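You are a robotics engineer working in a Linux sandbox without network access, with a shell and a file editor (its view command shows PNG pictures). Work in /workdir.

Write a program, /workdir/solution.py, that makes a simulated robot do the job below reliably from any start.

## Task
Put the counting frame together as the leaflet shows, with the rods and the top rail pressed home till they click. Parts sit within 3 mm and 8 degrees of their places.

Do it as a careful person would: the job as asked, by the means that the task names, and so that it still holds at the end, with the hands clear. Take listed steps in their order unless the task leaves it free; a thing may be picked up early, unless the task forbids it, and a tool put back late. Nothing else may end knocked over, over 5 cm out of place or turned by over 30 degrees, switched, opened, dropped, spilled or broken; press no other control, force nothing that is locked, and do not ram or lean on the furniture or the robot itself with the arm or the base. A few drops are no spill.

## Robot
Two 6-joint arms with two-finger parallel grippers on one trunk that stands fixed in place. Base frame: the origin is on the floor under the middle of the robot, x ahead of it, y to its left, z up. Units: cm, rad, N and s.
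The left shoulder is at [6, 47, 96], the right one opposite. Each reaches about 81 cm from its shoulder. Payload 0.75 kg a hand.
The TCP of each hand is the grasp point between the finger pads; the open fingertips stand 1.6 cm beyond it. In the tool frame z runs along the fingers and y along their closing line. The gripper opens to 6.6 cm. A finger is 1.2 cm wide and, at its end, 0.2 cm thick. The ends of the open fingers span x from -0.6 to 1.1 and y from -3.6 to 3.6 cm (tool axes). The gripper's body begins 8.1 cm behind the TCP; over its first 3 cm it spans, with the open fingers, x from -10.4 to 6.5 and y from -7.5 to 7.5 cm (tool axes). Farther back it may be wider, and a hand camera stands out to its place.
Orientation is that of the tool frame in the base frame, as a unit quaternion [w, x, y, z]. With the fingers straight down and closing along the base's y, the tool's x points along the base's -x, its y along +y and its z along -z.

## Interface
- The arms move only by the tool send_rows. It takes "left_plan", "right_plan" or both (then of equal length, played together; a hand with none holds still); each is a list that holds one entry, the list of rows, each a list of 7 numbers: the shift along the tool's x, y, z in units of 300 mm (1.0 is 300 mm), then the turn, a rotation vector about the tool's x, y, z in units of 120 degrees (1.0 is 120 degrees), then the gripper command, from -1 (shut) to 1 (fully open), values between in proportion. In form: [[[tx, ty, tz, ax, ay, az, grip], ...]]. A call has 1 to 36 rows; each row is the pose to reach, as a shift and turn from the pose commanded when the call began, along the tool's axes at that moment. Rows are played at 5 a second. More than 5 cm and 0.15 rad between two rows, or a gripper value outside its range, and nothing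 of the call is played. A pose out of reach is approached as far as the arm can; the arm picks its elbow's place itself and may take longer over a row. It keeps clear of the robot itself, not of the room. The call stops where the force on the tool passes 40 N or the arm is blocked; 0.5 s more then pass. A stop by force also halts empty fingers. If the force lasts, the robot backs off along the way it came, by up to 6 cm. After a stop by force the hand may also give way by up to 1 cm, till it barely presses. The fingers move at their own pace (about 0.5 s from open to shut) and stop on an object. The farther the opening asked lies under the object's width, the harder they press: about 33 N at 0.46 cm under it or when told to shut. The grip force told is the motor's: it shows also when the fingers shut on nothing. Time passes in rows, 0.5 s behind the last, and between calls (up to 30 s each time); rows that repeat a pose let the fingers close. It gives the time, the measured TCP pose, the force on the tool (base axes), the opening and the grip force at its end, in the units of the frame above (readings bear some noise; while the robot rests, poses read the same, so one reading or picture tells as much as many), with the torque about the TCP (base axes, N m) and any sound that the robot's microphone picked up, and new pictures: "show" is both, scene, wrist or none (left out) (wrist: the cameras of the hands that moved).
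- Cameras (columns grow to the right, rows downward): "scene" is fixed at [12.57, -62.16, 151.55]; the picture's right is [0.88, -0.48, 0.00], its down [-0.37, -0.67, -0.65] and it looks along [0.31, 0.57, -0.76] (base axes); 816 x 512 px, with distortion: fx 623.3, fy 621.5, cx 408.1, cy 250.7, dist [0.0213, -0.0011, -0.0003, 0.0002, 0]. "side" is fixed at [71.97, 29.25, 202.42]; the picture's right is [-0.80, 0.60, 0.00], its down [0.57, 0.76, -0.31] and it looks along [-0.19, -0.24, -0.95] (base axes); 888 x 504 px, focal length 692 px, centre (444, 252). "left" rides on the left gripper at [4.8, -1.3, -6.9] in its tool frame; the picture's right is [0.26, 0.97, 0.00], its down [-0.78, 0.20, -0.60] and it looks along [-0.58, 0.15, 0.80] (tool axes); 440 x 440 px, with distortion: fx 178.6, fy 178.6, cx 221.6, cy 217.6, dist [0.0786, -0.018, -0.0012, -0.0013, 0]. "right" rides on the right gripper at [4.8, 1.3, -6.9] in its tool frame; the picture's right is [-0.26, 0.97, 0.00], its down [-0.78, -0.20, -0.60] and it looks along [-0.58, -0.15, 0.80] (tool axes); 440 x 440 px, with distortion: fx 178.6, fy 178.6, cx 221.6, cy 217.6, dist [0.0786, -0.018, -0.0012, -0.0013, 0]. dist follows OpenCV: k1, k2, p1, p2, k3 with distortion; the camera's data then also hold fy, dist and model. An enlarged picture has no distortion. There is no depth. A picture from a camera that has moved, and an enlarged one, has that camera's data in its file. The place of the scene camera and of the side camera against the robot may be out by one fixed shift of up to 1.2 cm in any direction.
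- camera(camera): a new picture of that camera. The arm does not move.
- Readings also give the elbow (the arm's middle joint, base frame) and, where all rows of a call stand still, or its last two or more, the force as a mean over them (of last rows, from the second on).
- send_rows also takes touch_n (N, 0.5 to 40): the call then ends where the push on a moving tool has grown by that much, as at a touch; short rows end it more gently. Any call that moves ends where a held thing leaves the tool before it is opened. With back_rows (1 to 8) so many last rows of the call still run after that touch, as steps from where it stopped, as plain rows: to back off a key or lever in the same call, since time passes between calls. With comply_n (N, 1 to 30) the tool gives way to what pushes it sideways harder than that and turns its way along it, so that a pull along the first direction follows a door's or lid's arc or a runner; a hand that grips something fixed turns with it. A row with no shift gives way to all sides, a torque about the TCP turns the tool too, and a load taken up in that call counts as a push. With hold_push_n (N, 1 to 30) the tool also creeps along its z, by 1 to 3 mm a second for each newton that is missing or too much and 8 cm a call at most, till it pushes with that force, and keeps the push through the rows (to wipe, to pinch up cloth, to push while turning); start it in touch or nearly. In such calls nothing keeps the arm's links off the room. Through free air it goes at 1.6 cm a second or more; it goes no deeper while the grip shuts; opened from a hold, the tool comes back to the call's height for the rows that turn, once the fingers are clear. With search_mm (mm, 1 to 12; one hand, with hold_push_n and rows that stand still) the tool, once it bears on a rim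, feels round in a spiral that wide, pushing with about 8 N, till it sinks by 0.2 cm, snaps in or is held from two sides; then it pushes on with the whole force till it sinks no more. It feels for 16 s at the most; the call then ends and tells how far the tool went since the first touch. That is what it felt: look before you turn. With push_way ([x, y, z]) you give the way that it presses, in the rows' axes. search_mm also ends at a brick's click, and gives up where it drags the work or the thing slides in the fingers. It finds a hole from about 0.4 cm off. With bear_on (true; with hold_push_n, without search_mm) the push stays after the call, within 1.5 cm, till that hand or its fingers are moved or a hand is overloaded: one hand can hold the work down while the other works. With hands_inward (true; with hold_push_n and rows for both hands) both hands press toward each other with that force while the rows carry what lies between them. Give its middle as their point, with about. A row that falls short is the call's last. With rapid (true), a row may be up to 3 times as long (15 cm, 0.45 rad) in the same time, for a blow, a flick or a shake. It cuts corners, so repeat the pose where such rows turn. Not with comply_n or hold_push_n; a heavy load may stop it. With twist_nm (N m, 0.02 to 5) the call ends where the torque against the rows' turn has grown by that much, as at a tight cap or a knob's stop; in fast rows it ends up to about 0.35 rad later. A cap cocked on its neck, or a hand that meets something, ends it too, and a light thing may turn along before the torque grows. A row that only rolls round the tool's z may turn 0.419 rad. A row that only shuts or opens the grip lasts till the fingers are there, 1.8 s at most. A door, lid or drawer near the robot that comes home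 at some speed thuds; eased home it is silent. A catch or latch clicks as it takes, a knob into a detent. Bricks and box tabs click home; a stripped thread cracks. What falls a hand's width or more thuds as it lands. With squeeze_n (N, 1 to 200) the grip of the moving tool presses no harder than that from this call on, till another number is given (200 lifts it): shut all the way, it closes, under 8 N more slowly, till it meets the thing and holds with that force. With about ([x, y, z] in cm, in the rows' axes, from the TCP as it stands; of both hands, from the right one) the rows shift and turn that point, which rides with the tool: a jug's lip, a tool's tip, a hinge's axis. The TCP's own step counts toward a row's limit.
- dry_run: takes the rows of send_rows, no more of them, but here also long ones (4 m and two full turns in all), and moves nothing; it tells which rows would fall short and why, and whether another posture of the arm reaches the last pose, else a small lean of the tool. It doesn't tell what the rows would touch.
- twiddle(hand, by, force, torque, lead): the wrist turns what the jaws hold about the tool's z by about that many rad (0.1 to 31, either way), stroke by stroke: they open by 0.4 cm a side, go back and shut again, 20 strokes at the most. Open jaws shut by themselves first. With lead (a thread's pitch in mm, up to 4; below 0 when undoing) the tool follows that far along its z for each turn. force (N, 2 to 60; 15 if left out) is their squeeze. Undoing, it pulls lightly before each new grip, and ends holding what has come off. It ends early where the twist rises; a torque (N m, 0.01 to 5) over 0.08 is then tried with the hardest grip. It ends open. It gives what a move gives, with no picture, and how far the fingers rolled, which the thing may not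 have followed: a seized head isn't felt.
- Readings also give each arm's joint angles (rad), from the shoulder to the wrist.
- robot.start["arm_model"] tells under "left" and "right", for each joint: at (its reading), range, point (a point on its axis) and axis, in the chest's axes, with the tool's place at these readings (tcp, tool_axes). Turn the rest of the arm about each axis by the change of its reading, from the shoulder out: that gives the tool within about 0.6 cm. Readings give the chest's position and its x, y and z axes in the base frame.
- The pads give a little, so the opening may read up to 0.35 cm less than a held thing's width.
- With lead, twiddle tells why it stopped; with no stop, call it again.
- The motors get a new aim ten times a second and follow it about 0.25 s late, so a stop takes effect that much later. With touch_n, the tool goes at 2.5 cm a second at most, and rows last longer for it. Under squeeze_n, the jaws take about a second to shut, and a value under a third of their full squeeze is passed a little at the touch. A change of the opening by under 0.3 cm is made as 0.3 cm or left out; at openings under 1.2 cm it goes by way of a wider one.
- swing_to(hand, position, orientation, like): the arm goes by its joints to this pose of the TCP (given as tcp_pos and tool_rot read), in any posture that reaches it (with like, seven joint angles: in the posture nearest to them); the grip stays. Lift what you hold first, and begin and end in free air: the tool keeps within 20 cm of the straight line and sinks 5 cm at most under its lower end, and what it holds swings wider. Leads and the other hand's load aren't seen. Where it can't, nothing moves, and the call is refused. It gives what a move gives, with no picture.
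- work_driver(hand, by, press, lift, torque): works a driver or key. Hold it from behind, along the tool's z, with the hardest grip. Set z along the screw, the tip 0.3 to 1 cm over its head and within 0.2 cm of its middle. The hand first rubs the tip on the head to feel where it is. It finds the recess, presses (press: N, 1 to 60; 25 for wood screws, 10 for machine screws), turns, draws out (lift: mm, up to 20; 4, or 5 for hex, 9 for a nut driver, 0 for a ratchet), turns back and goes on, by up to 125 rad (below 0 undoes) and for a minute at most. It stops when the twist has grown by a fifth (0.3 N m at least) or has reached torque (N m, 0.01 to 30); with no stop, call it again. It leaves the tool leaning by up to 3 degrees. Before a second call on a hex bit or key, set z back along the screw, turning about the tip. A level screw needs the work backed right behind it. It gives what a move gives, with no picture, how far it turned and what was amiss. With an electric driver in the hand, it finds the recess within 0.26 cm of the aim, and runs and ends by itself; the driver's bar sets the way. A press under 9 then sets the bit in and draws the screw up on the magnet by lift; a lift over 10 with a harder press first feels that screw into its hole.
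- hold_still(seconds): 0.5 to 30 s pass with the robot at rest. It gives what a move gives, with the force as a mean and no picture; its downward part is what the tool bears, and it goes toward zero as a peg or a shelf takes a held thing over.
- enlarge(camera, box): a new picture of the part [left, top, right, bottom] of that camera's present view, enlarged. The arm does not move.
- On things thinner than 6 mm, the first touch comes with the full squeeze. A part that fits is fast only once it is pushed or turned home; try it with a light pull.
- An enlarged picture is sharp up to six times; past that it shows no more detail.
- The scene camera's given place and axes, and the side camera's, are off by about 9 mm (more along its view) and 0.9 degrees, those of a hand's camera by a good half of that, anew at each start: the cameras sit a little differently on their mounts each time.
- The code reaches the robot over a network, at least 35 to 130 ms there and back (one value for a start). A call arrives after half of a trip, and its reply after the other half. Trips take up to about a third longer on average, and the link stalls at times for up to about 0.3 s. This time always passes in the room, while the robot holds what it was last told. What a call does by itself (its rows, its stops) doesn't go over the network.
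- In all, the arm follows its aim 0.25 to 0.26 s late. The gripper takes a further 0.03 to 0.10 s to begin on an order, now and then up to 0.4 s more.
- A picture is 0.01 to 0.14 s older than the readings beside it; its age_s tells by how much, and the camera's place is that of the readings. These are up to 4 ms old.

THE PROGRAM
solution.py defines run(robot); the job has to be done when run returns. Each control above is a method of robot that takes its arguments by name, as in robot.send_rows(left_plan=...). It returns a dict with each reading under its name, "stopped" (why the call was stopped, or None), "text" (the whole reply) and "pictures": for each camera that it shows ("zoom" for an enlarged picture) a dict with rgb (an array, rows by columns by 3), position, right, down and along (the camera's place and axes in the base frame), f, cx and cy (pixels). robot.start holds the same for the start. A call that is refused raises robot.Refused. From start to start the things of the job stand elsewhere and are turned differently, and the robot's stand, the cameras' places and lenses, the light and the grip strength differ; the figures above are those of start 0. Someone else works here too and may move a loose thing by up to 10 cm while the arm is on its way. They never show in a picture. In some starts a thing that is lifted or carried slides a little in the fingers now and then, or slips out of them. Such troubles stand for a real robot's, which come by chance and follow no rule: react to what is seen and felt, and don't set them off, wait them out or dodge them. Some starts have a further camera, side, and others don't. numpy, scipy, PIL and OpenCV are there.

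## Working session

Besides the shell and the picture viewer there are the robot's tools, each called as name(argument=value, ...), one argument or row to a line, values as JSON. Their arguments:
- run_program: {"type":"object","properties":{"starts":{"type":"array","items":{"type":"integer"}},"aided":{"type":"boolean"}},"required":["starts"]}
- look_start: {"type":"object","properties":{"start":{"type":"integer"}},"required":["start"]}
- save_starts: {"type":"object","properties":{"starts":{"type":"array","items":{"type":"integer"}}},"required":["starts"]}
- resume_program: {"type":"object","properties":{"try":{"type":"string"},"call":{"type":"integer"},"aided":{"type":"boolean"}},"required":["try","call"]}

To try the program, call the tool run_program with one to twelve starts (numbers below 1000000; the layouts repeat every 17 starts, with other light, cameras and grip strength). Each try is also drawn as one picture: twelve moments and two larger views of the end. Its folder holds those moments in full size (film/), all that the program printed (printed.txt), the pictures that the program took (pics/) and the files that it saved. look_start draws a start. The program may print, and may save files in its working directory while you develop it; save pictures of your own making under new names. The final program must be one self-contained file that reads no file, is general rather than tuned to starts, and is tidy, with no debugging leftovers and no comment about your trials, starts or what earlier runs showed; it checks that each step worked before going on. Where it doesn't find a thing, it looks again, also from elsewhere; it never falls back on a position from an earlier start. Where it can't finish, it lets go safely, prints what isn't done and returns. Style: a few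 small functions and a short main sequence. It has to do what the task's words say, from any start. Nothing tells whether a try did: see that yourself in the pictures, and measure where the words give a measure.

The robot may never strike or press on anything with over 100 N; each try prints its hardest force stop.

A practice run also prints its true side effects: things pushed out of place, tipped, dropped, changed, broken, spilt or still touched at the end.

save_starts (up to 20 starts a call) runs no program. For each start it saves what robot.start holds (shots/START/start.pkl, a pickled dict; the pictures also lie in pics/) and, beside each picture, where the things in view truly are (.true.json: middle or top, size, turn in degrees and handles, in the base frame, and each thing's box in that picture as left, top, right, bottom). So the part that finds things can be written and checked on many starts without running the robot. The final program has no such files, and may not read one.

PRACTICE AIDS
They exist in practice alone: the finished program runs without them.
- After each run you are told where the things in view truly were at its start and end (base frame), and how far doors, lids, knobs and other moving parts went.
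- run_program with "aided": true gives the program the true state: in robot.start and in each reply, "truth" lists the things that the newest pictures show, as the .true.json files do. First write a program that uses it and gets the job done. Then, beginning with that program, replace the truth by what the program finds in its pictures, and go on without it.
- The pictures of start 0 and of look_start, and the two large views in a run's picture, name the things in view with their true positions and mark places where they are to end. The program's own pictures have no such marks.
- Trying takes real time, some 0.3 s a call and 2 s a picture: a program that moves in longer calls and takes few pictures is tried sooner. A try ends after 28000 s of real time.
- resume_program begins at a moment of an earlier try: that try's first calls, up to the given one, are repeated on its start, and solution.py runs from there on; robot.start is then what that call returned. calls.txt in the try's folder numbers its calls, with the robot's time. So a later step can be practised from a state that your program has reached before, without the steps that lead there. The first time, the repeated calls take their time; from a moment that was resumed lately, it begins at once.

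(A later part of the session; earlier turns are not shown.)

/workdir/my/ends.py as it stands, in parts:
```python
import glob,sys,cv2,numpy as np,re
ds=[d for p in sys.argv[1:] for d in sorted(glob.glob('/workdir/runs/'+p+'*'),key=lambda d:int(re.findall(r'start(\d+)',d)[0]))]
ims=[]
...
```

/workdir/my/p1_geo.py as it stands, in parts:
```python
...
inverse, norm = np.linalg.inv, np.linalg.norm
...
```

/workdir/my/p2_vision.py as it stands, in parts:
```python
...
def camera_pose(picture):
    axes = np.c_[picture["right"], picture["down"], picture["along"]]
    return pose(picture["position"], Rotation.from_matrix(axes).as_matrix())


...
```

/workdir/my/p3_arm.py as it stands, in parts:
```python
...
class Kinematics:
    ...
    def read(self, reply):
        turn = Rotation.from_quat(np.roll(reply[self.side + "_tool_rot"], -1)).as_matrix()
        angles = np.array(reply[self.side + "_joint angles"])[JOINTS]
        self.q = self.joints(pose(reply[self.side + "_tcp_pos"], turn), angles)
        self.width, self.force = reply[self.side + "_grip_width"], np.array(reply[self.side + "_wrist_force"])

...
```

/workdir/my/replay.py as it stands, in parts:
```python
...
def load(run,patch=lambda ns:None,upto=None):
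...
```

View /workdir/my/m.png

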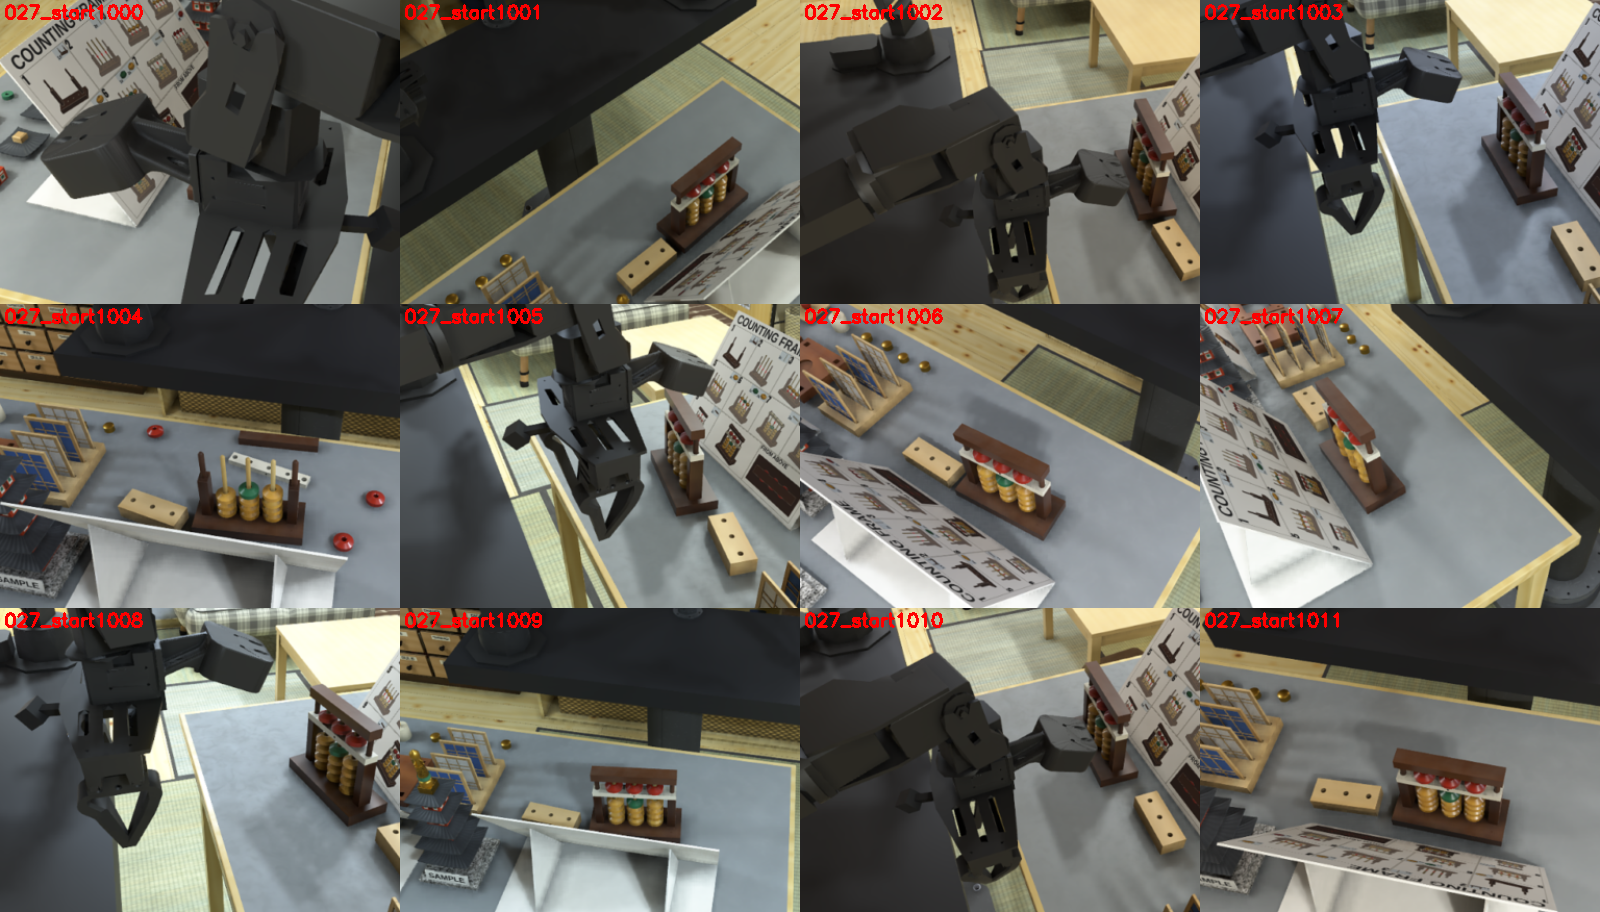

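```bash
cd /workdir/my && cat > pm.py <<'EOF'
"""python pm.py RUN pic... : montage of a run's own pictures, upright, into m.png"""
import sys,cv2,numpy as np,glob,json
d=glob.glob('/workdir/runs/'+sys.argv[1])[0];ims=[]
for n in sys.argv[2:]:
    f=glob.glob(f'{d}/pics/{n}_*.png')[0];im=cv2.resize(cv2.imread(f)[::-1,::-1],(520,520),interpolation=cv2.INTER_CUBIC)
    cv2.putText(im,f.split('/')[-1],(4,18),0,.6,(0,0,255),2);ims.append(im);j=json.load(open(f[:-3]+'json'));print(n,j['position'],j['along'])
n=min(3,len(ims));ims+=[ims[0]*0]*(-len(ims)%n)
cv2.imwrite('m.png',np.vstack([np.hstack(ims[i:i+n]) for i in range(0,len(ims),n)]))
EOF
python pm.py 027_start1004 395 399 430 433 448 462; sed -n 384,402p ../runs/027_start1004/calls.txt
```

```text
395 [25.0, 28.05, 82.2] [0.5179, -0.7801, -0.3509]
399 [25.03, 27.66, 79.78] [0.514, -0.7826, -0.3512]
430 [27.77, 26.18, 81.83] [0.9313, -0.0244, -0.3634]
433 [28.25, 26.38, 79.93] [0.93, -0.0237, -0.3669]
448 [28.52, -5.2, 104.55] [0.9582, 0.0507, -0.2818]
462 [28.69, 17.0, 108.89] [0.579, -0.3847, -0.7188]
384 614.8 s send_rows
385 614.9 s camera
386 616.3 s send_rows
387 619.1 s send_rows
388 619.2 s camera
389 621.8 s send_rows
390 624.2 s send_rows
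391 624.2 s camera
392 625.6 s send_rows
393 626.4 s send_rows
394 627.5 s send_rows
395 629.1 s send_rows
396 630.0 s swing_to
397 634.4 s send_rows
398 636.2 s send_rows
399 636.3 s camera
400 638.9 s send_rows
401 639.0 s camera
402 642.8 s send_rows
```

View /workdir/my/m.png

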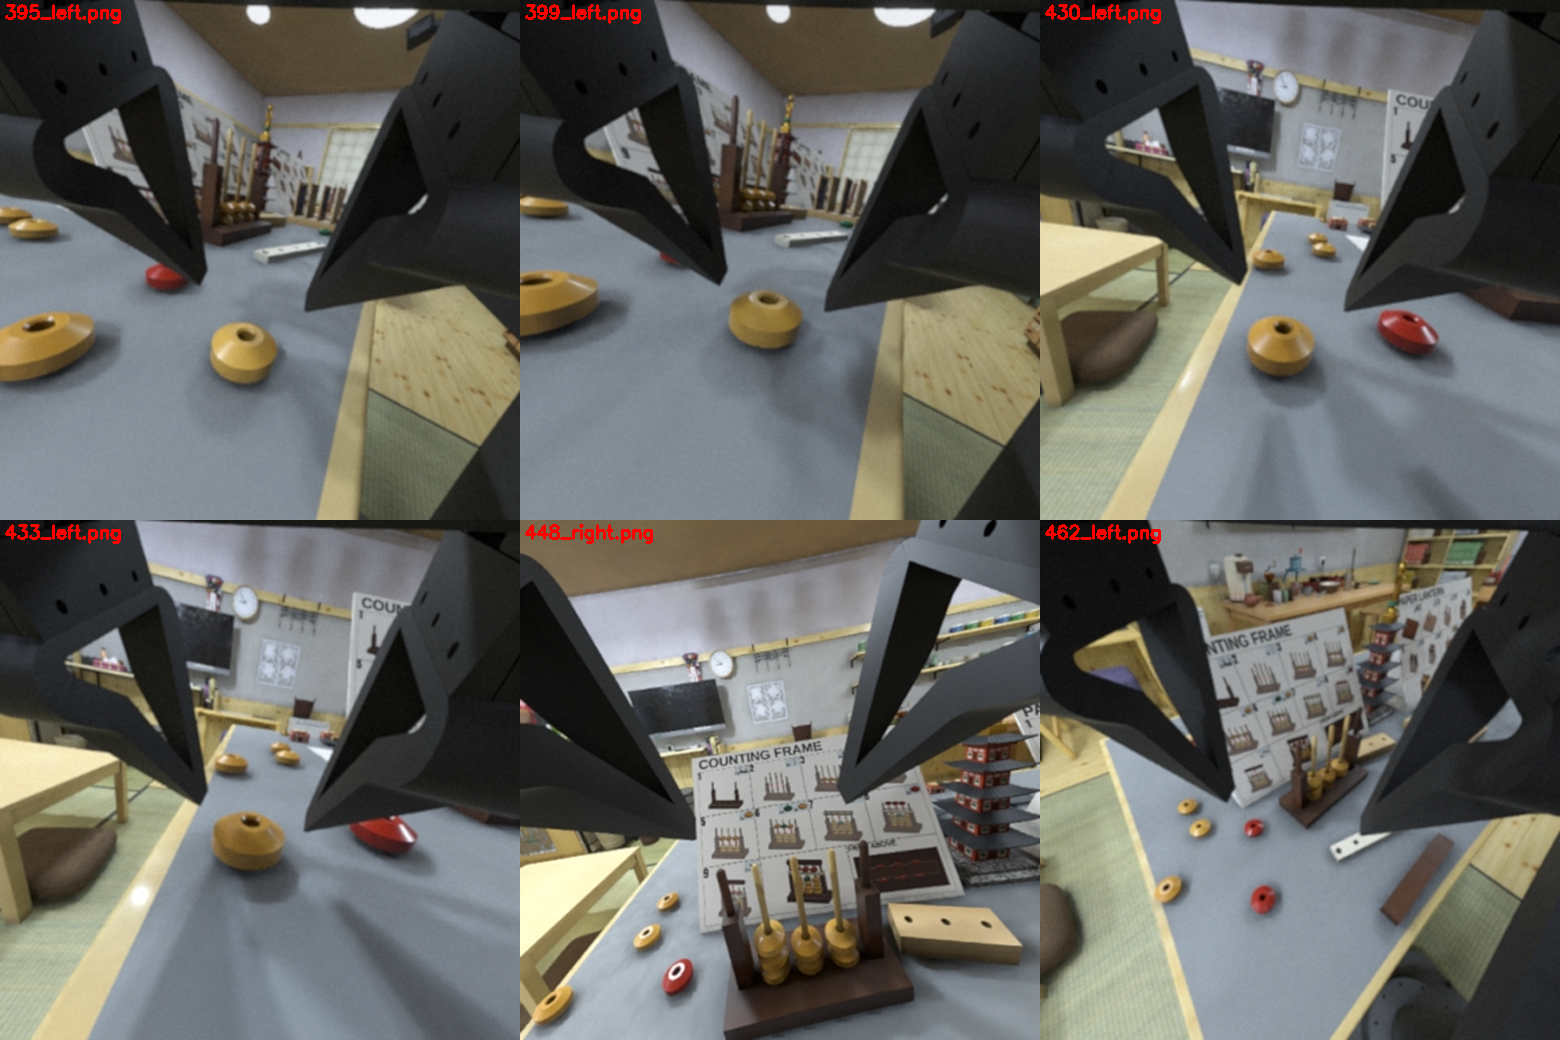

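```bash
cd /workdir && cat > solution.py <<'EOF'
def run(robot):
    s = robot.start
    print({k: s[k] for k in ("time_s", "stopped", "left_tcp_pos", "left_tool_rot", "left_wrist_force", "left_grip_width", "left_grip_force") if k in s})
    for cam in ("left", "scene"):
        r = robot.camera(camera=cam)
        T = r["truth"]; T = T["things"] if isinstance(T, dict) else T
        print(cam, r["time_s"], r["left_wrist_force"], [(t["name"][:6], t["centre"], t.get("tilt")) for t in T if t["centre"][2] < 76 and t["centre"][1] > 15])
    robot.hold_still(seconds=1.0)
    r = robot.camera(camera="left")
    T = r["truth"]; T = T["things"] if isinstance(T, dict) else T
    print(r["time_s"], r["left_wrist_force"], r["left_tcp_pos"], [(t["name"][:6], t["centre"], t.get("tilt")) for t in T if t["centre"][2] < 76 and t["centre"][1] > 15])
EOF
```

```text
(no output)
```

resume_program(
  try="027_start1004",
  call=392,
  aided=true,
)

```text
start 1004: the program crashed; ended at 626 s after 1 calls; force stops 0; side effects: none; picture: runs/028_start1004/film.png
truly, at the start (base frame, cm): counting frame stand middle [49.4, -5.9, 81.6], turned -86.0 degrees; yellow counting bead middle [37.1, 25.4, 73.9], turned 15.0 degrees; yellow counting bead middle [33.0, -25.3, 73.9], turned 111.0 degrees; yellow counting bead middle [64.3, 19.4, 73.9], turned 50.0 degrees; yellow counting bead middle [29.6, 10.2, 73.9], turned -60.0 degrees; red counting bead middle [39.7, 16.7, 73.9], turned -24.0 degrees; yellow counting bead middle [32.6, -18.4, 73.9], turned -11.0 degrees; yellow counting bead middle [29.5, 19.8, 73.9], turned 155.0 degrees; yellow counting bead middle [38.6, 10.2, 73.9], turned -6.0 degrees; green counting bead middle [37.3, -31.6, 73.9],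 turned 174.0 degrees; red counting bead middle [29.3, -32.2, 73.9], turned 132.0 degrees; yellow counting bead middle [50.4, 27.1, 73.9], turned -31.0 degrees; yellow counting bead middle [57.6, 19.4, 73.9], turned -169.0 degrees; yellow counting bead middle [50.1, -36.8, 73.9], turned 9.0 degrees; yellow counting bead middle [43.4, -20.7, 73.9], turned 15.0 degrees; red counting bead middle [51.1, 11.6, 73.9], turned 0.0 degrees
truly, at the end (base frame, cm): counting frame stand middle [49.4, -5.9, 81.6], turned -86.0 degrees; yellow counting bead middle [37.1, 25.4, 73.9], turned 15.0 degrees; yellow counting bead middle [49.1, -1.7, 76.3], turned -174.0 degrees; yellow counting bead middle [64.3, 19.4, 73.9], turned 50.0 degrees; yellow counting bead middle [49.1, -1.7, 78.2], turned -85.0 degrees; red counting bead middle [39.7, 16.7, 73.9], turned -24.0 degrees; yellow counting bead middle [49.5, -5.9, 76.3], turned -14.0 degrees; yellow counting bead middle [49.2, -1.7, 80.1], turned 148.0 degrees; yellow counting bead middle [49.5, -5.8, 78.2], turned 5.0 degrees; green counting bead middle [37.3, -31.6, 73.9], turned 174.0 degrees; red counting bead middle [29.3, -32.2, 73.9], turned 132.0 degrees; yellow counting bead middle [50.4, 27.1, 73.9], turned -31.0 degrees; yellow counting bead middle [57.6, 19.4, 73.9], turned -169.0 degrees; yellow counting bead middle [49.8, -10.0, 78.2], turned 146.0 degrees; yellow counting bead middle [49.7, -10.1, 76.3], turned 94.0 degrees; red counting bead middle [51.1, 11.6, 73.9], turned 0.0 degrees
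{'time_s': 625.6, 'stopped': None, 'left_tcp_pos': [36.62, 25.93, 74.6], 'left_tool_rot': [0.283, 0.064, 0.955, -0.055], 'left_wrist_force': [-10.5, 6.8, 14.7], 'left_grip_width': 5.21, 'left_grip_force': 0.4}
Traceback (most recent call last):
  File "solution.py", line 7, in run
    print(cam, r["time_s"], r["left_wrist_force"], [(t["name"][:6], t["centre"], t.get("tilt")) for t in T if t["centre"][2] < 76 and t["centre"][1] > 15])
               ~^^^^^^^^^^
KeyError: 'time_s'
```

```bash
cd /workdir && cat > solution.py <<'EOF'
def run(robot):
    s = robot.start
    print(s["text"][:900])
    for cam in ("left", "scene"):
        r = robot.camera(camera=cam)
        T = r["truth"]; T = T["things"] if isinstance(T, dict) else T
        print(cam, [(t["name"][:6], t["centre"], t.get("tilt")) for t in T if t["centre"][2] < 76 and t["centre"][1] > 21])
    print(robot.hold_still(seconds=0.5)["text"][:300])
    r = robot.camera(camera="left")
    T = r["truth"]; T = T["things"] if isinstance(T, dict) else T
    print([(t["name"][:6], t["centre"], t.get("tilt")) for t in T if t["centre"][2] < 76 and t["centre"][1] > 21])
EOF
```

```text
(no output)
```

resume_program(
  try="027_start1004",
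  call=393,
  aided=true,
)

```text
start 1004: the program ran to its end; ended at 628 s after 4 calls; force stops 1, the hardest at 44 N; side effects: none; picture: runs/029_start1004/film.png
truly, at the start (base frame, cm): counting frame stand middle [49.4, -5.9, 81.6], turned -86.0 degrees; yellow counting bead middle [37.1, 25.4, 73.9], turned 15.0 degrees; yellow counting bead middle [33.0, -25.3, 73.9], turned 111.0 degrees; yellow counting bead middle [64.3, 19.4, 73.9], turned 50.0 degrees; yellow counting bead middle [29.6, 10.2, 73.9], turned -60.0 degrees; red counting bead middle [39.7, 16.7, 73.9], turned -24.0 degrees; yellow counting bead middle [32.6, -18.4, 73.9], turned -11.0 degrees; yellow counting bead middle [29.5, 19.8, 73.9], turned 155.0 degrees; yellow counting bead middle [38.6, 10.2, 73.9], turned -6.0 degrees; green counting bead middle [37.3, -31.6, 73.9], turned 174.0 degrees; red counting bead middle [29.3, -32.2, 73.9], turned 132.0 degrees; yellow counting bead middle [50.4, 27.1, 73.9], turned -31.0 degrees; yellow counting bead middle [57.6, 19.4, 73.9], turned -169.0 degrees; yellow counting bead middle [50.1, -36.8, 73.9], turned 9.0 degrees; yellow counting bead middle [43.4, -20.7, 73.9], turned 15.0 degrees; red counting bead middle [51.1, 11.6, 73.9], turned 0.0 degrees
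truly, at the end (base frame, cm): counting frame stand middle [49.4, -5.9, 81.6], turned -86.0 degrees; yellow counting bead middle [37.3, 25.5, 73.9], turned 15.0 degrees; yellow counting bead middle [49.1, -1.7, 76.3], turned -174.0 degrees; yellow counting bead middle [64.3, 19.4, 73.9], turned 50.0 degrees; yellow counting bead middle [49.1, -1.7, 78.2], turned -85.0 degrees; red counting bead middle [39.7, 16.7, 73.9], turned -24.0 degrees; yellow counting bead middle [49.5, -5.9, 76.3], turned -14.0 degrees; yellow counting bead middle [49.2, -1.7, 80.1], turned 148.0 degrees; yellow counting bead middle [49.5, -5.8, 78.2], turned 5.0 degrees; green counting bead middle [37.3, -31.6, 73.9], turned 174.0 degrees; red counting bead middle [29.3, -32.2, 73.9], turned 132.0 degrees; yellow counting bead middle [50.4, 27.1, 73.9], turned -31.0 degrees; yellow counting bead middle [57.6, 19.4, 73.9], turned -169.0 degrees; yellow counting bead middle [49.8, -10.0, 78.2], turned 146.0 degrees; yellow counting bead middle [49.7, -10.1, 76.3], turned 94.0 degrees; red counting bead middle [51.1, 11.6, 73.9], turned 0.0 degrees
time_s: 626.4
left_tcp_pos: [36.87, 26.05, 74.59]
left_tool_rot: [0.285, 0.065, 0.955, -0.054]
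left_wrist_force: [4.7, -1.3, -1.2]
left_mean force: [-11.43, 9.22, 16.85]
left_wrist_torque: [0.02, 0.28, -0.18]
left_grip_width: 4.14
left_grip_force: 0.1
left_joint angles: [0.733, 0.469, 0.0, 2.395, -2.337, 0.361, 2.896]
left_elbow: [19.99, 34.4, 120.11]
right_tcp_pos: [22.57, -41.13, 107.13]
right_tool_rot: [0.024, 0.003, 0.999, 0.029]
right_wrist_force: [0.8, 0.1, 0.4]
right_mean force: [1.02, 0.81, -0.05]
right_wrist_torque: [0.03, 0.01, -0.02]
right_grip_width: 6.61
right_grip_force: 0.1
right_joint angles: [0.293, -0.653, 0.0, 2.103, 0.04, 1.628, 0.302]
right_elbow: [-6.9, -50.91, 123.5]
left joints allow a turn about the tool's z of: [5.934, -0.175]
chest position: [-0.0, 0.02, 96.02]
chest axes: [[1.0, 0.0, 0.0], [0.0, 1.0, 0.0], [0.0, 0.0, 1.0]]
stops so far: 1, the hardest at 44 N

left [('yellow', [37.3, 25.5, 73.9], 0), ('yellow', [50.4, 27.1, 73.9], 0)]
scene [('yellow', [37.3, 25.5, 73.9], 0), ('yellow', [50.4, 27.1, 73.9], 0)]
time_s: 627.6
left_tcp_pos: [36.86, 26.06, 74.59]
left_tool_rot: [0.285, 0.064, 0.955, -0.054]
left_wrist_force: [4.8, -0.6, -1.4]
left_mean force: [4.73, -1.72, -1.38]
left_wrist_torque: [0.08, 0.24, -0.22]
left_grip_width: 4.14
left_grip_force: 0.2
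left_joint angles: [0.733, 0.469, 0.0, 2.395, -2.
[('yellow', [37.3, 25.5, 73.9], 0), ('yellow', [50.4, 27.1, 73.9], 0)]
```

```bash
cd /workdir/my && ls ../runs/029_start1004/pics ../runs/028_start1004/pics | grep png | tail -12; python - <<'EOF'
import glob,cv2,numpy as np
a=sorted(glob.glob('/workdir/runs/028_start1004/pics/*_left.png'))[-1]
b=sorted(glob.glob('/workdir/runs/029_start1004/pics/*_left.png'))[-1]
c=sorted(glob.glob('/workdir/runs/029_start1004/pics/*_scene.png'))[-1]
print(a,b,c)
ims=[cv2.resize(cv2.imread(f)[::-1,::-1],(660,660),interpolation=cv2.INTER_CUBIC) for f in (a,b)]
s=cv2.imread(c);s=cv2.resize(s,(1320,int(s.shape[0]*1320/s.shape[1])),interpolation=cv2.INTER_CUBIC)
cv2.imwrite('m.png',np.vstack([np.hstack(ims),s]))
EOF
```

```text
436_left.png
438_left.png
439_scene.png
441_left.png
/workdir/runs/028_start1004/pics/436_left.png /workdir/runs/029_start1004/pics/441_left.png /workdir/runs/029_start1004/pics/439_scene.png
```

View /workdir/my/m.png

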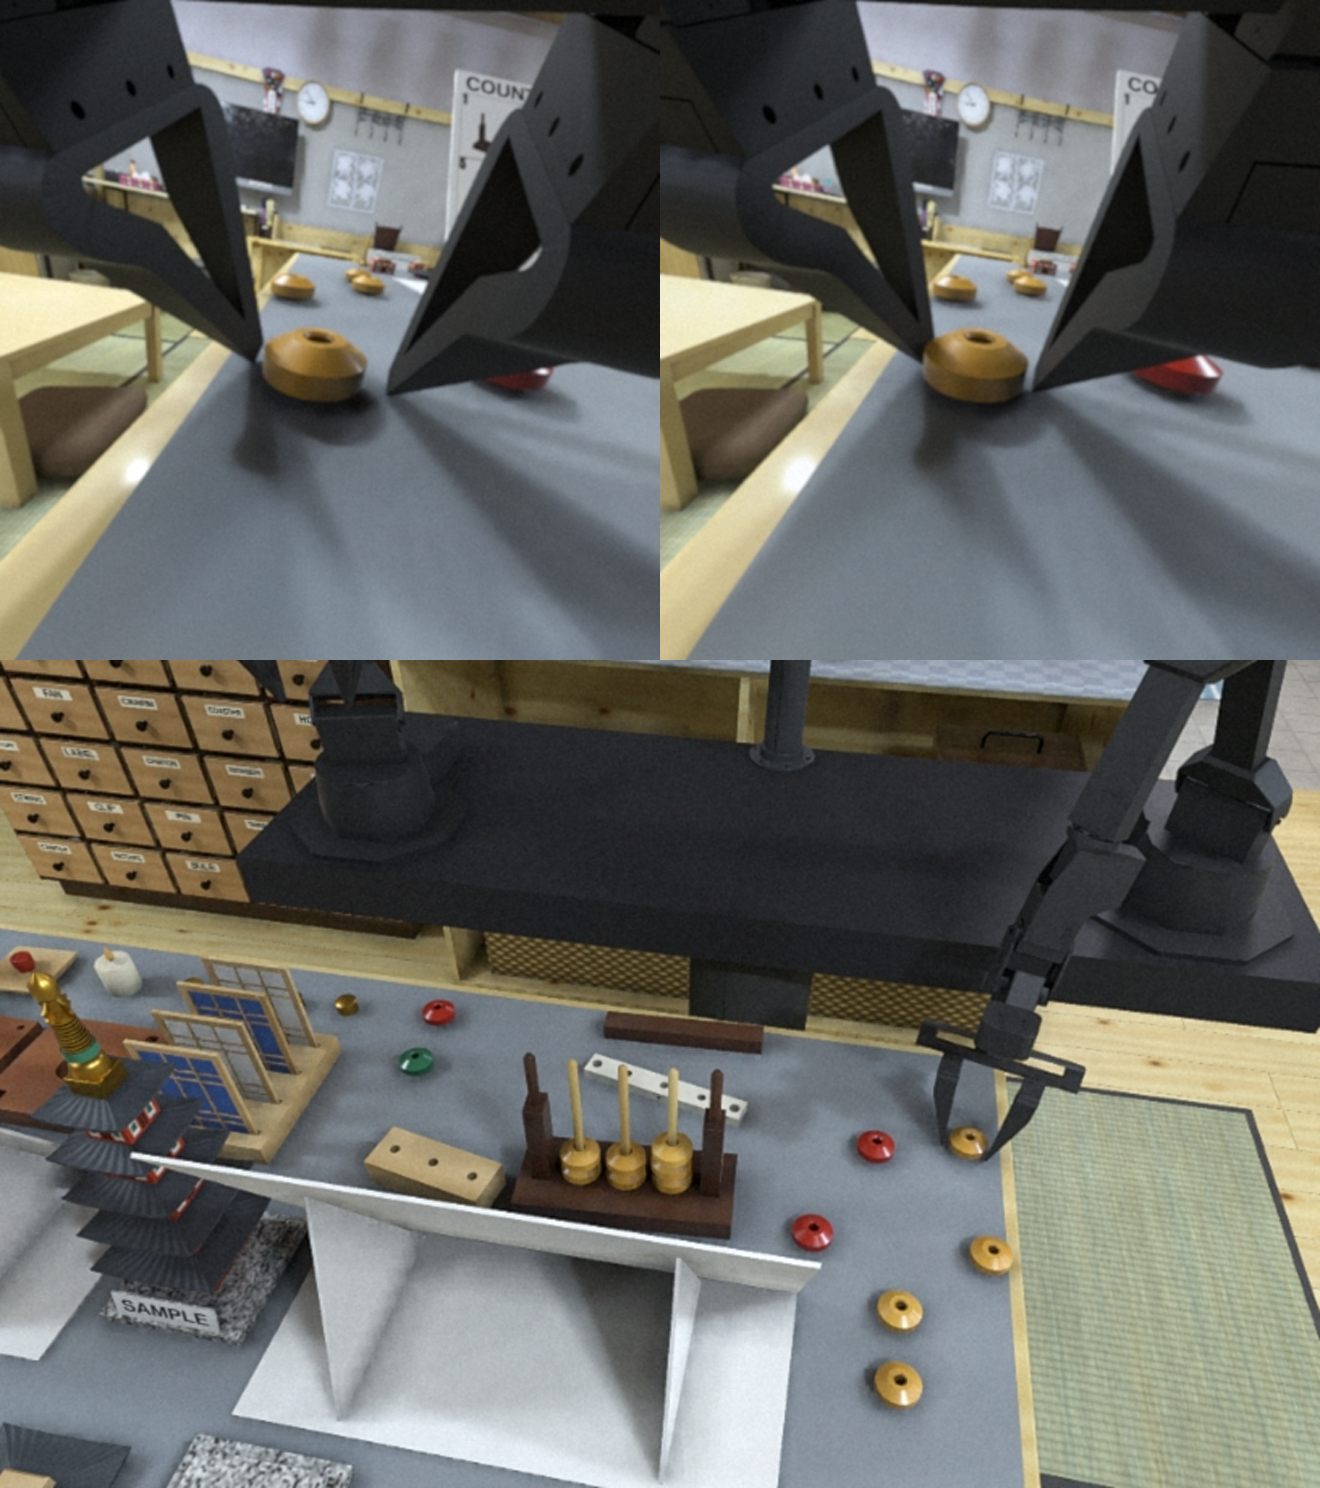

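resume_program(
  try="027_start1004",
  call=395,
  aided=true,
)

```text
start 1004: the program ran to its end; ended at 630 s after 4 calls; force stops 1, the hardest at 44 N; side effects: soroban bead00 is still touched; picture: runs/030_start1004/film.png
truly, at the start (base frame, cm): counting frame stand middle [49.4, -5.9, 81.6], turned -86.0 degrees; yellow counting bead middle [37.1, 25.4, 73.9], turned 15.0 degrees; yellow counting bead middle [33.0, -25.3, 73.9], turned 111.0 degrees; yellow counting bead middle [64.3, 19.4, 73.9], turned 50.0 degrees; yellow counting bead middle [29.6, 10.2, 73.9], turned -60.0 degrees; red counting bead middle [39.7, 16.7, 73.9], turned -24.0 degrees; yellow counting bead middle [32.6, -18.4, 73.9], turned -11.0 degrees; yellow counting bead middle [29.5, 19.8, 73.9], turned 155.0 degrees; yellow counting bead middle [38.6, 10.2, 73.9], turned -6.0 degrees; green counting bead middle [37.3, -31.6, 73.9], turned 174.0 degrees; red counting bead middle [29.3, -32.2, 73.9], turned 132.0 degrees; yellow counting bead middle [50.4, 27.1, 73.9], turned -31.0 degrees; yellow counting bead middle [57.6, 19.4, 73.9], turned -169.0 degrees; yellow counting bead middle [50.1, -36.8, 73.9], turned 9.0 degrees; yellow counting bead middle [43.4, -20.7, 73.9], turned 15.0 degrees; red counting bead middle [51.1, 11.6, 73.9], turned 0.0 degrees
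truly, at the end (base frame, cm): counting frame stand middle [49.4, -5.9, 81.6], turned -86.0 degrees; yellow counting bead middle [37.7, 24.8, 82.1], turned 17.0 degrees; yellow counting bead middle [49.1, -1.7, 76.3], turned -174.0 degrees; yellow counting bead middle [64.3, 19.4, 73.9], turned 50.0 degrees; yellow counting bead middle [49.1, -1.7, 78.2], turned -85.0 degrees; red counting bead middle [39.7, 16.7, 73.9], turned -24.0 degrees; yellow counting bead middle [49.5, -5.9, 76.3], turned -14.0 degrees; yellow counting bead middle [49.2, -1.7, 80.1], turned 148.0 degrees; yellow counting bead middle [49.5, -5.8, 78.2], turned 5.0 degrees; green counting bead middle [37.3, -31.6, 73.9], turned 174.0 degrees; red counting bead middle [29.3, -32.2, 73.9], turned 132.0 degrees; yellow counting bead middle [50.4, 27.1, 73.9], turned -31.0 degrees; yellow counting bead middle [57.6, 19.4, 73.9], turned -169.0 degrees; yellow counting bead middle [49.8, -10.0, 78.2], turned 146.0 degrees; yellow counting bead middle [49.7, -10.1, 76.3], turned 94.0 degrees; red counting bead middle [51.1, 11.6, 73.9], turned 0.0 degrees
time_s: 629.1
left_tcp_pos: [37.31, 25.0, 82.69]
left_tool_rot: [0.298, 0.055, 0.95, -0.073]
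left_wrist_force: [-0.8, 0.3, -4.9]
left_wrist_torque: [0.22, -0.19, 0.15]
left_grip_width: 3.42
left_grip_force: 32.7
left_joint angles: [0.744, 0.19, 0.0, 2.393, -1.635, 0.255, 2.19]
left_elbow: [14.5, 39.21, 124.29]
right_tcp_pos: [22.56, -41.13, 107.15]
right_tool_rot: [0.024, 0.003, 0.999, 0.029]
right_wrist_force: [1.5, 1.0, 0.2]
right_wrist_torque: [-0.02, -0.02, -0.01]
right_grip_width: 6.61
right_grip_force: 0.0
right_joint angles: [0.293, -0.653, 0.0, 2.103, 0.04, 1.628, 0.302]
right_elbow: [-6.89, -50.9, 123.52]
left joints allow a turn about the tool's z of: [5.236, -0.873]
chest position: [-0.0, 0.02, 96.02]
chest axes: [[1.0, 0.0, 0.0], [0.0, 1.0, 0.0], [0.0, 0.0, 1.0]]
stops so far: 1, the hardest at 44 N
left [('yellow', [50.4, 27.1, 73.9], 0)]
scene [('yellow', [50.4, 27.1, 73.9], 0)]
time_s: 630.3
left_tcp_pos: [37.32, 25.0, 82.79]
left_tool_rot: [0.298, 0.053, 0.95, -0.074]
left_wrist_force: [0.7, -0.6, -5.6]
left_mean force: [-0.12, 0.12, -5.71]
left_wrist_torque: [0.17, -0.19, 0.13]
left_grip_width: 3.42
left_grip_force: 33.6
left_joint angles: [0.744, 0.187, 0.0, 2.393, -1.6
[('yellow', [50.4, 27.1, 73.9], 0)]
```

```bash
cd /workdir/my && cat > g_stat.py <<'EOF'
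import glob,pickle,re,numpy as np,sys
rows=[]
for d in sorted(sum([glob.glob('/workdir/runs/'+p+'*') for p in sys.argv[1:]],[])):
    L=pickle.load(open(d+'/rec.pkl','rb'))['log'];T=open(d+'/log.txt').read().split('\n')
    for i,l in enumerate(T):
        if 'at grasp' in l:
            n=int(l.split()[0][1:-1]);name=T[i-1].split()[2] if 'sight' in T[i-1] else '?'
            tw=np.array(re.findall(r'-?\d+\.?\d*',l.split('grasp')[1]),float)
            nm,kw,r=L[n-1];side=list(kw)[0].split('_')[0];r2=L[n][2]
            rows.append((d.split('/')[-1],n,name,side,tw,np.array(r[side+'_wrist_force']),np.array(r2[side+'_wrist_force']),r[side+'_joint angles'][5],r[side+'_joint angles'][4],r2[side+'_grip_width']))
pickle.dump(rows,open('/tmp/rows.pkl','wb'))
np.set_printoptions(precision=2,suppress=True,linewidth=200)
for name in('bead','beam','rail','rod'):
    R=[r for r in rows if r[2]==name]
    print(name,len(R),'twist mean',np.mean([r[4] for r in R],0),'sd',np.std([r[4] for r in R],0))
    print('  |F| at grasp pct',np.percentile([np.linalg.norm(r[5]) for r in R],[50,90,99,100]),'closed',np.percentile([np.linalg.norm(r[6]) for r in R],[50,90,99,100]),'q5 pct',np.percentile([r[7] for r in R],[0,5,25,50]))
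    for r in sorted(R,key=lambda r:-max(np.linalg.norm(r[5]),np.linalg.norm(r[6])))[:(8 if name=='bead' else 3)]: print('    ',*r)
EOF
python g_stat.py 023 024 025
```

```text
bead 557 twist mean [-0.06  0.01 -0.01 -0.   -0.   -0.  ] sd [0.09 0.1  0.06 0.   0.   0.  ]
  |F| at grasp pct [12.42 19.08 23.27 26.04] closed [ 9.95 14.84 20.21 23.74] q5 pct [0.28 0.29 0.32 0.36]
     023_start106 401 bead right [-0.08  0.01  0.06 -0.01 -0.    0.  ] [-13.4 -19.2  11.4] [ -6.6 -10.5   6.4] 0.281 -0.518 3.44
     025_start140 674 bead right [-0.13 -0.11  0.09 -0.   -0.    0.  ] [-11.2 -20.9  10.6] [-3.9 -9.8  5.7] 0.419 0.037 3.46
     025_start140 370 bead right [-0.1  -0.23  0.06  0.01  0.    0.  ] [ -9.  -22.7   6.9] [ -4.2 -10.9   5.5] 0.492 0.052 3.42
     025_start132 401 bead right [ 0.05 -0.07 -0.11  0.    0.    0.  ] [-11.1 -17.5   9.5] [-12.  -19.1   7.4] 0.321 0.429 3.43
     023_start13 709 bead left [ 0.08 -0.03 -0.01 -0.    0.    0.  ] [-17.   14.    8.6] [-11.6  10.7   5.2] 0.529 -0.07 3.46
     025_start136 520 bead left [ 0.    0.06  0.07  0.01 -0.01 -0.  ] [-19.5  11.8   6.2] [-8.   5.8  4.6] 0.461 -0.115 3.43
     023_start106 372 bead right [ 0.04 -0.16  0.02  0.   -0.    0.  ] [ -7.5 -21.    6.9] [-3.  -8.8  5.2] 0.473 0.063 3.42
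     023_start13 564 bead left [-0.    0.07  0.01 -0.   -0.   -0.  ] [-19.9  10.5   5.7] [-11.3   5.3   5.4] 0.538 -0.007 3.42
beam 37 twist mean [-0.05 -0.1  -0.    0.   -0.   -0.  ] sd [0.09 0.13 0.07 0.01 0.   0.  ]
  |F| at grasp pct [11.37 15.2  16.92 16.94] closed [10.9  13.95 17.04 17.09] q5 pct [0.29 0.35 0.54 0.61]
     024_start129 619 beam left [ 0.01 -0.06  0.11 -0.   -0.   -0.  ] [-8.  12.2  7.1] [-9.6 12.5  6.6] 0.424 0.84 2.48
     025_start136 629 beam right [-0.2   0.04  0.04  0.   -0.   -0.  ] [-12.  -11.    4.7] [-11.7 -11.5   4.3] 0.883 0.126 2.48
     024_start120 524 beam left [ 0.02  0.06 -0.   -0.   -0.    0.  ] [-9.4 10.9  8.8] [-8.3  8.1  6.1] 0.658 1.154 2.48
rail 36 twist mean [-0.07 -0.04 -0.02  0.    0.    0.  ] sd [0.08 0.16 0.08 0.01 0.   0.  ]
  |F| at grasp pct [11.3  14.44 19.8  20.55] closed [ 9.35 12.49 19.61 19.69] q5 pct [0.31 0.38 0.49 0.61]
     023_start16 783 rail right [-0.03 -0.   -0.13 -0.   -0.    0.01] [ -5.6 -17.4   9.4] [ -5.2 -17.4   7.6] 1.077 -0.836 2.51
     023_start118 733 rail right [ 0.1   0.07 -0.11 -0.01  0.   -0.  ] [ -3.2 -11.9   7.4] [ -3.9 -17.9   6.6] 1.077 -0.841 2.52
     025_start135 778 rail right [-0.05  0.1  -0.14  0.    0.01  0.  ] [ -5.4 -16.6   5.8] [-1.6 -3.3  6.1] 1.082 -0.827 2.5
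rod 101 twist mean [-0.04  0.02  0.   -0.    0.   -0.  ] sd [0.1  0.09 0.06 0.   0.   0.01]
  |F| at grasp pct [12.01 14.08 16.49 16.79] closed [10.42 13.29 14.55 16.5 ] q5 pct [0.27 0.29 0.32 0.35]
     023_start117 137 rod right [ 0.14 -0.08  0.11 -0.    0.01 -0.  ] [-13.9  -9.3   1.5] [-11.3  -9.1   1.1] 0.382 -0.07 0.63
     025_start134 133 rod right [ 0.01  0.01 -0.02 -0.01  0.01  0.  ] [-13.5  -8.5   0.9] [-14.3  -7.9   2.3] 0.379 -0.059 0.64
     024_start125 129 rod right [ 0.09 -0.05  0.    0.    0.    0.  ] [-13.4  -9.4   2. ] [-4.8 -4.1  2.4] 0.36 0.206 0.67
```

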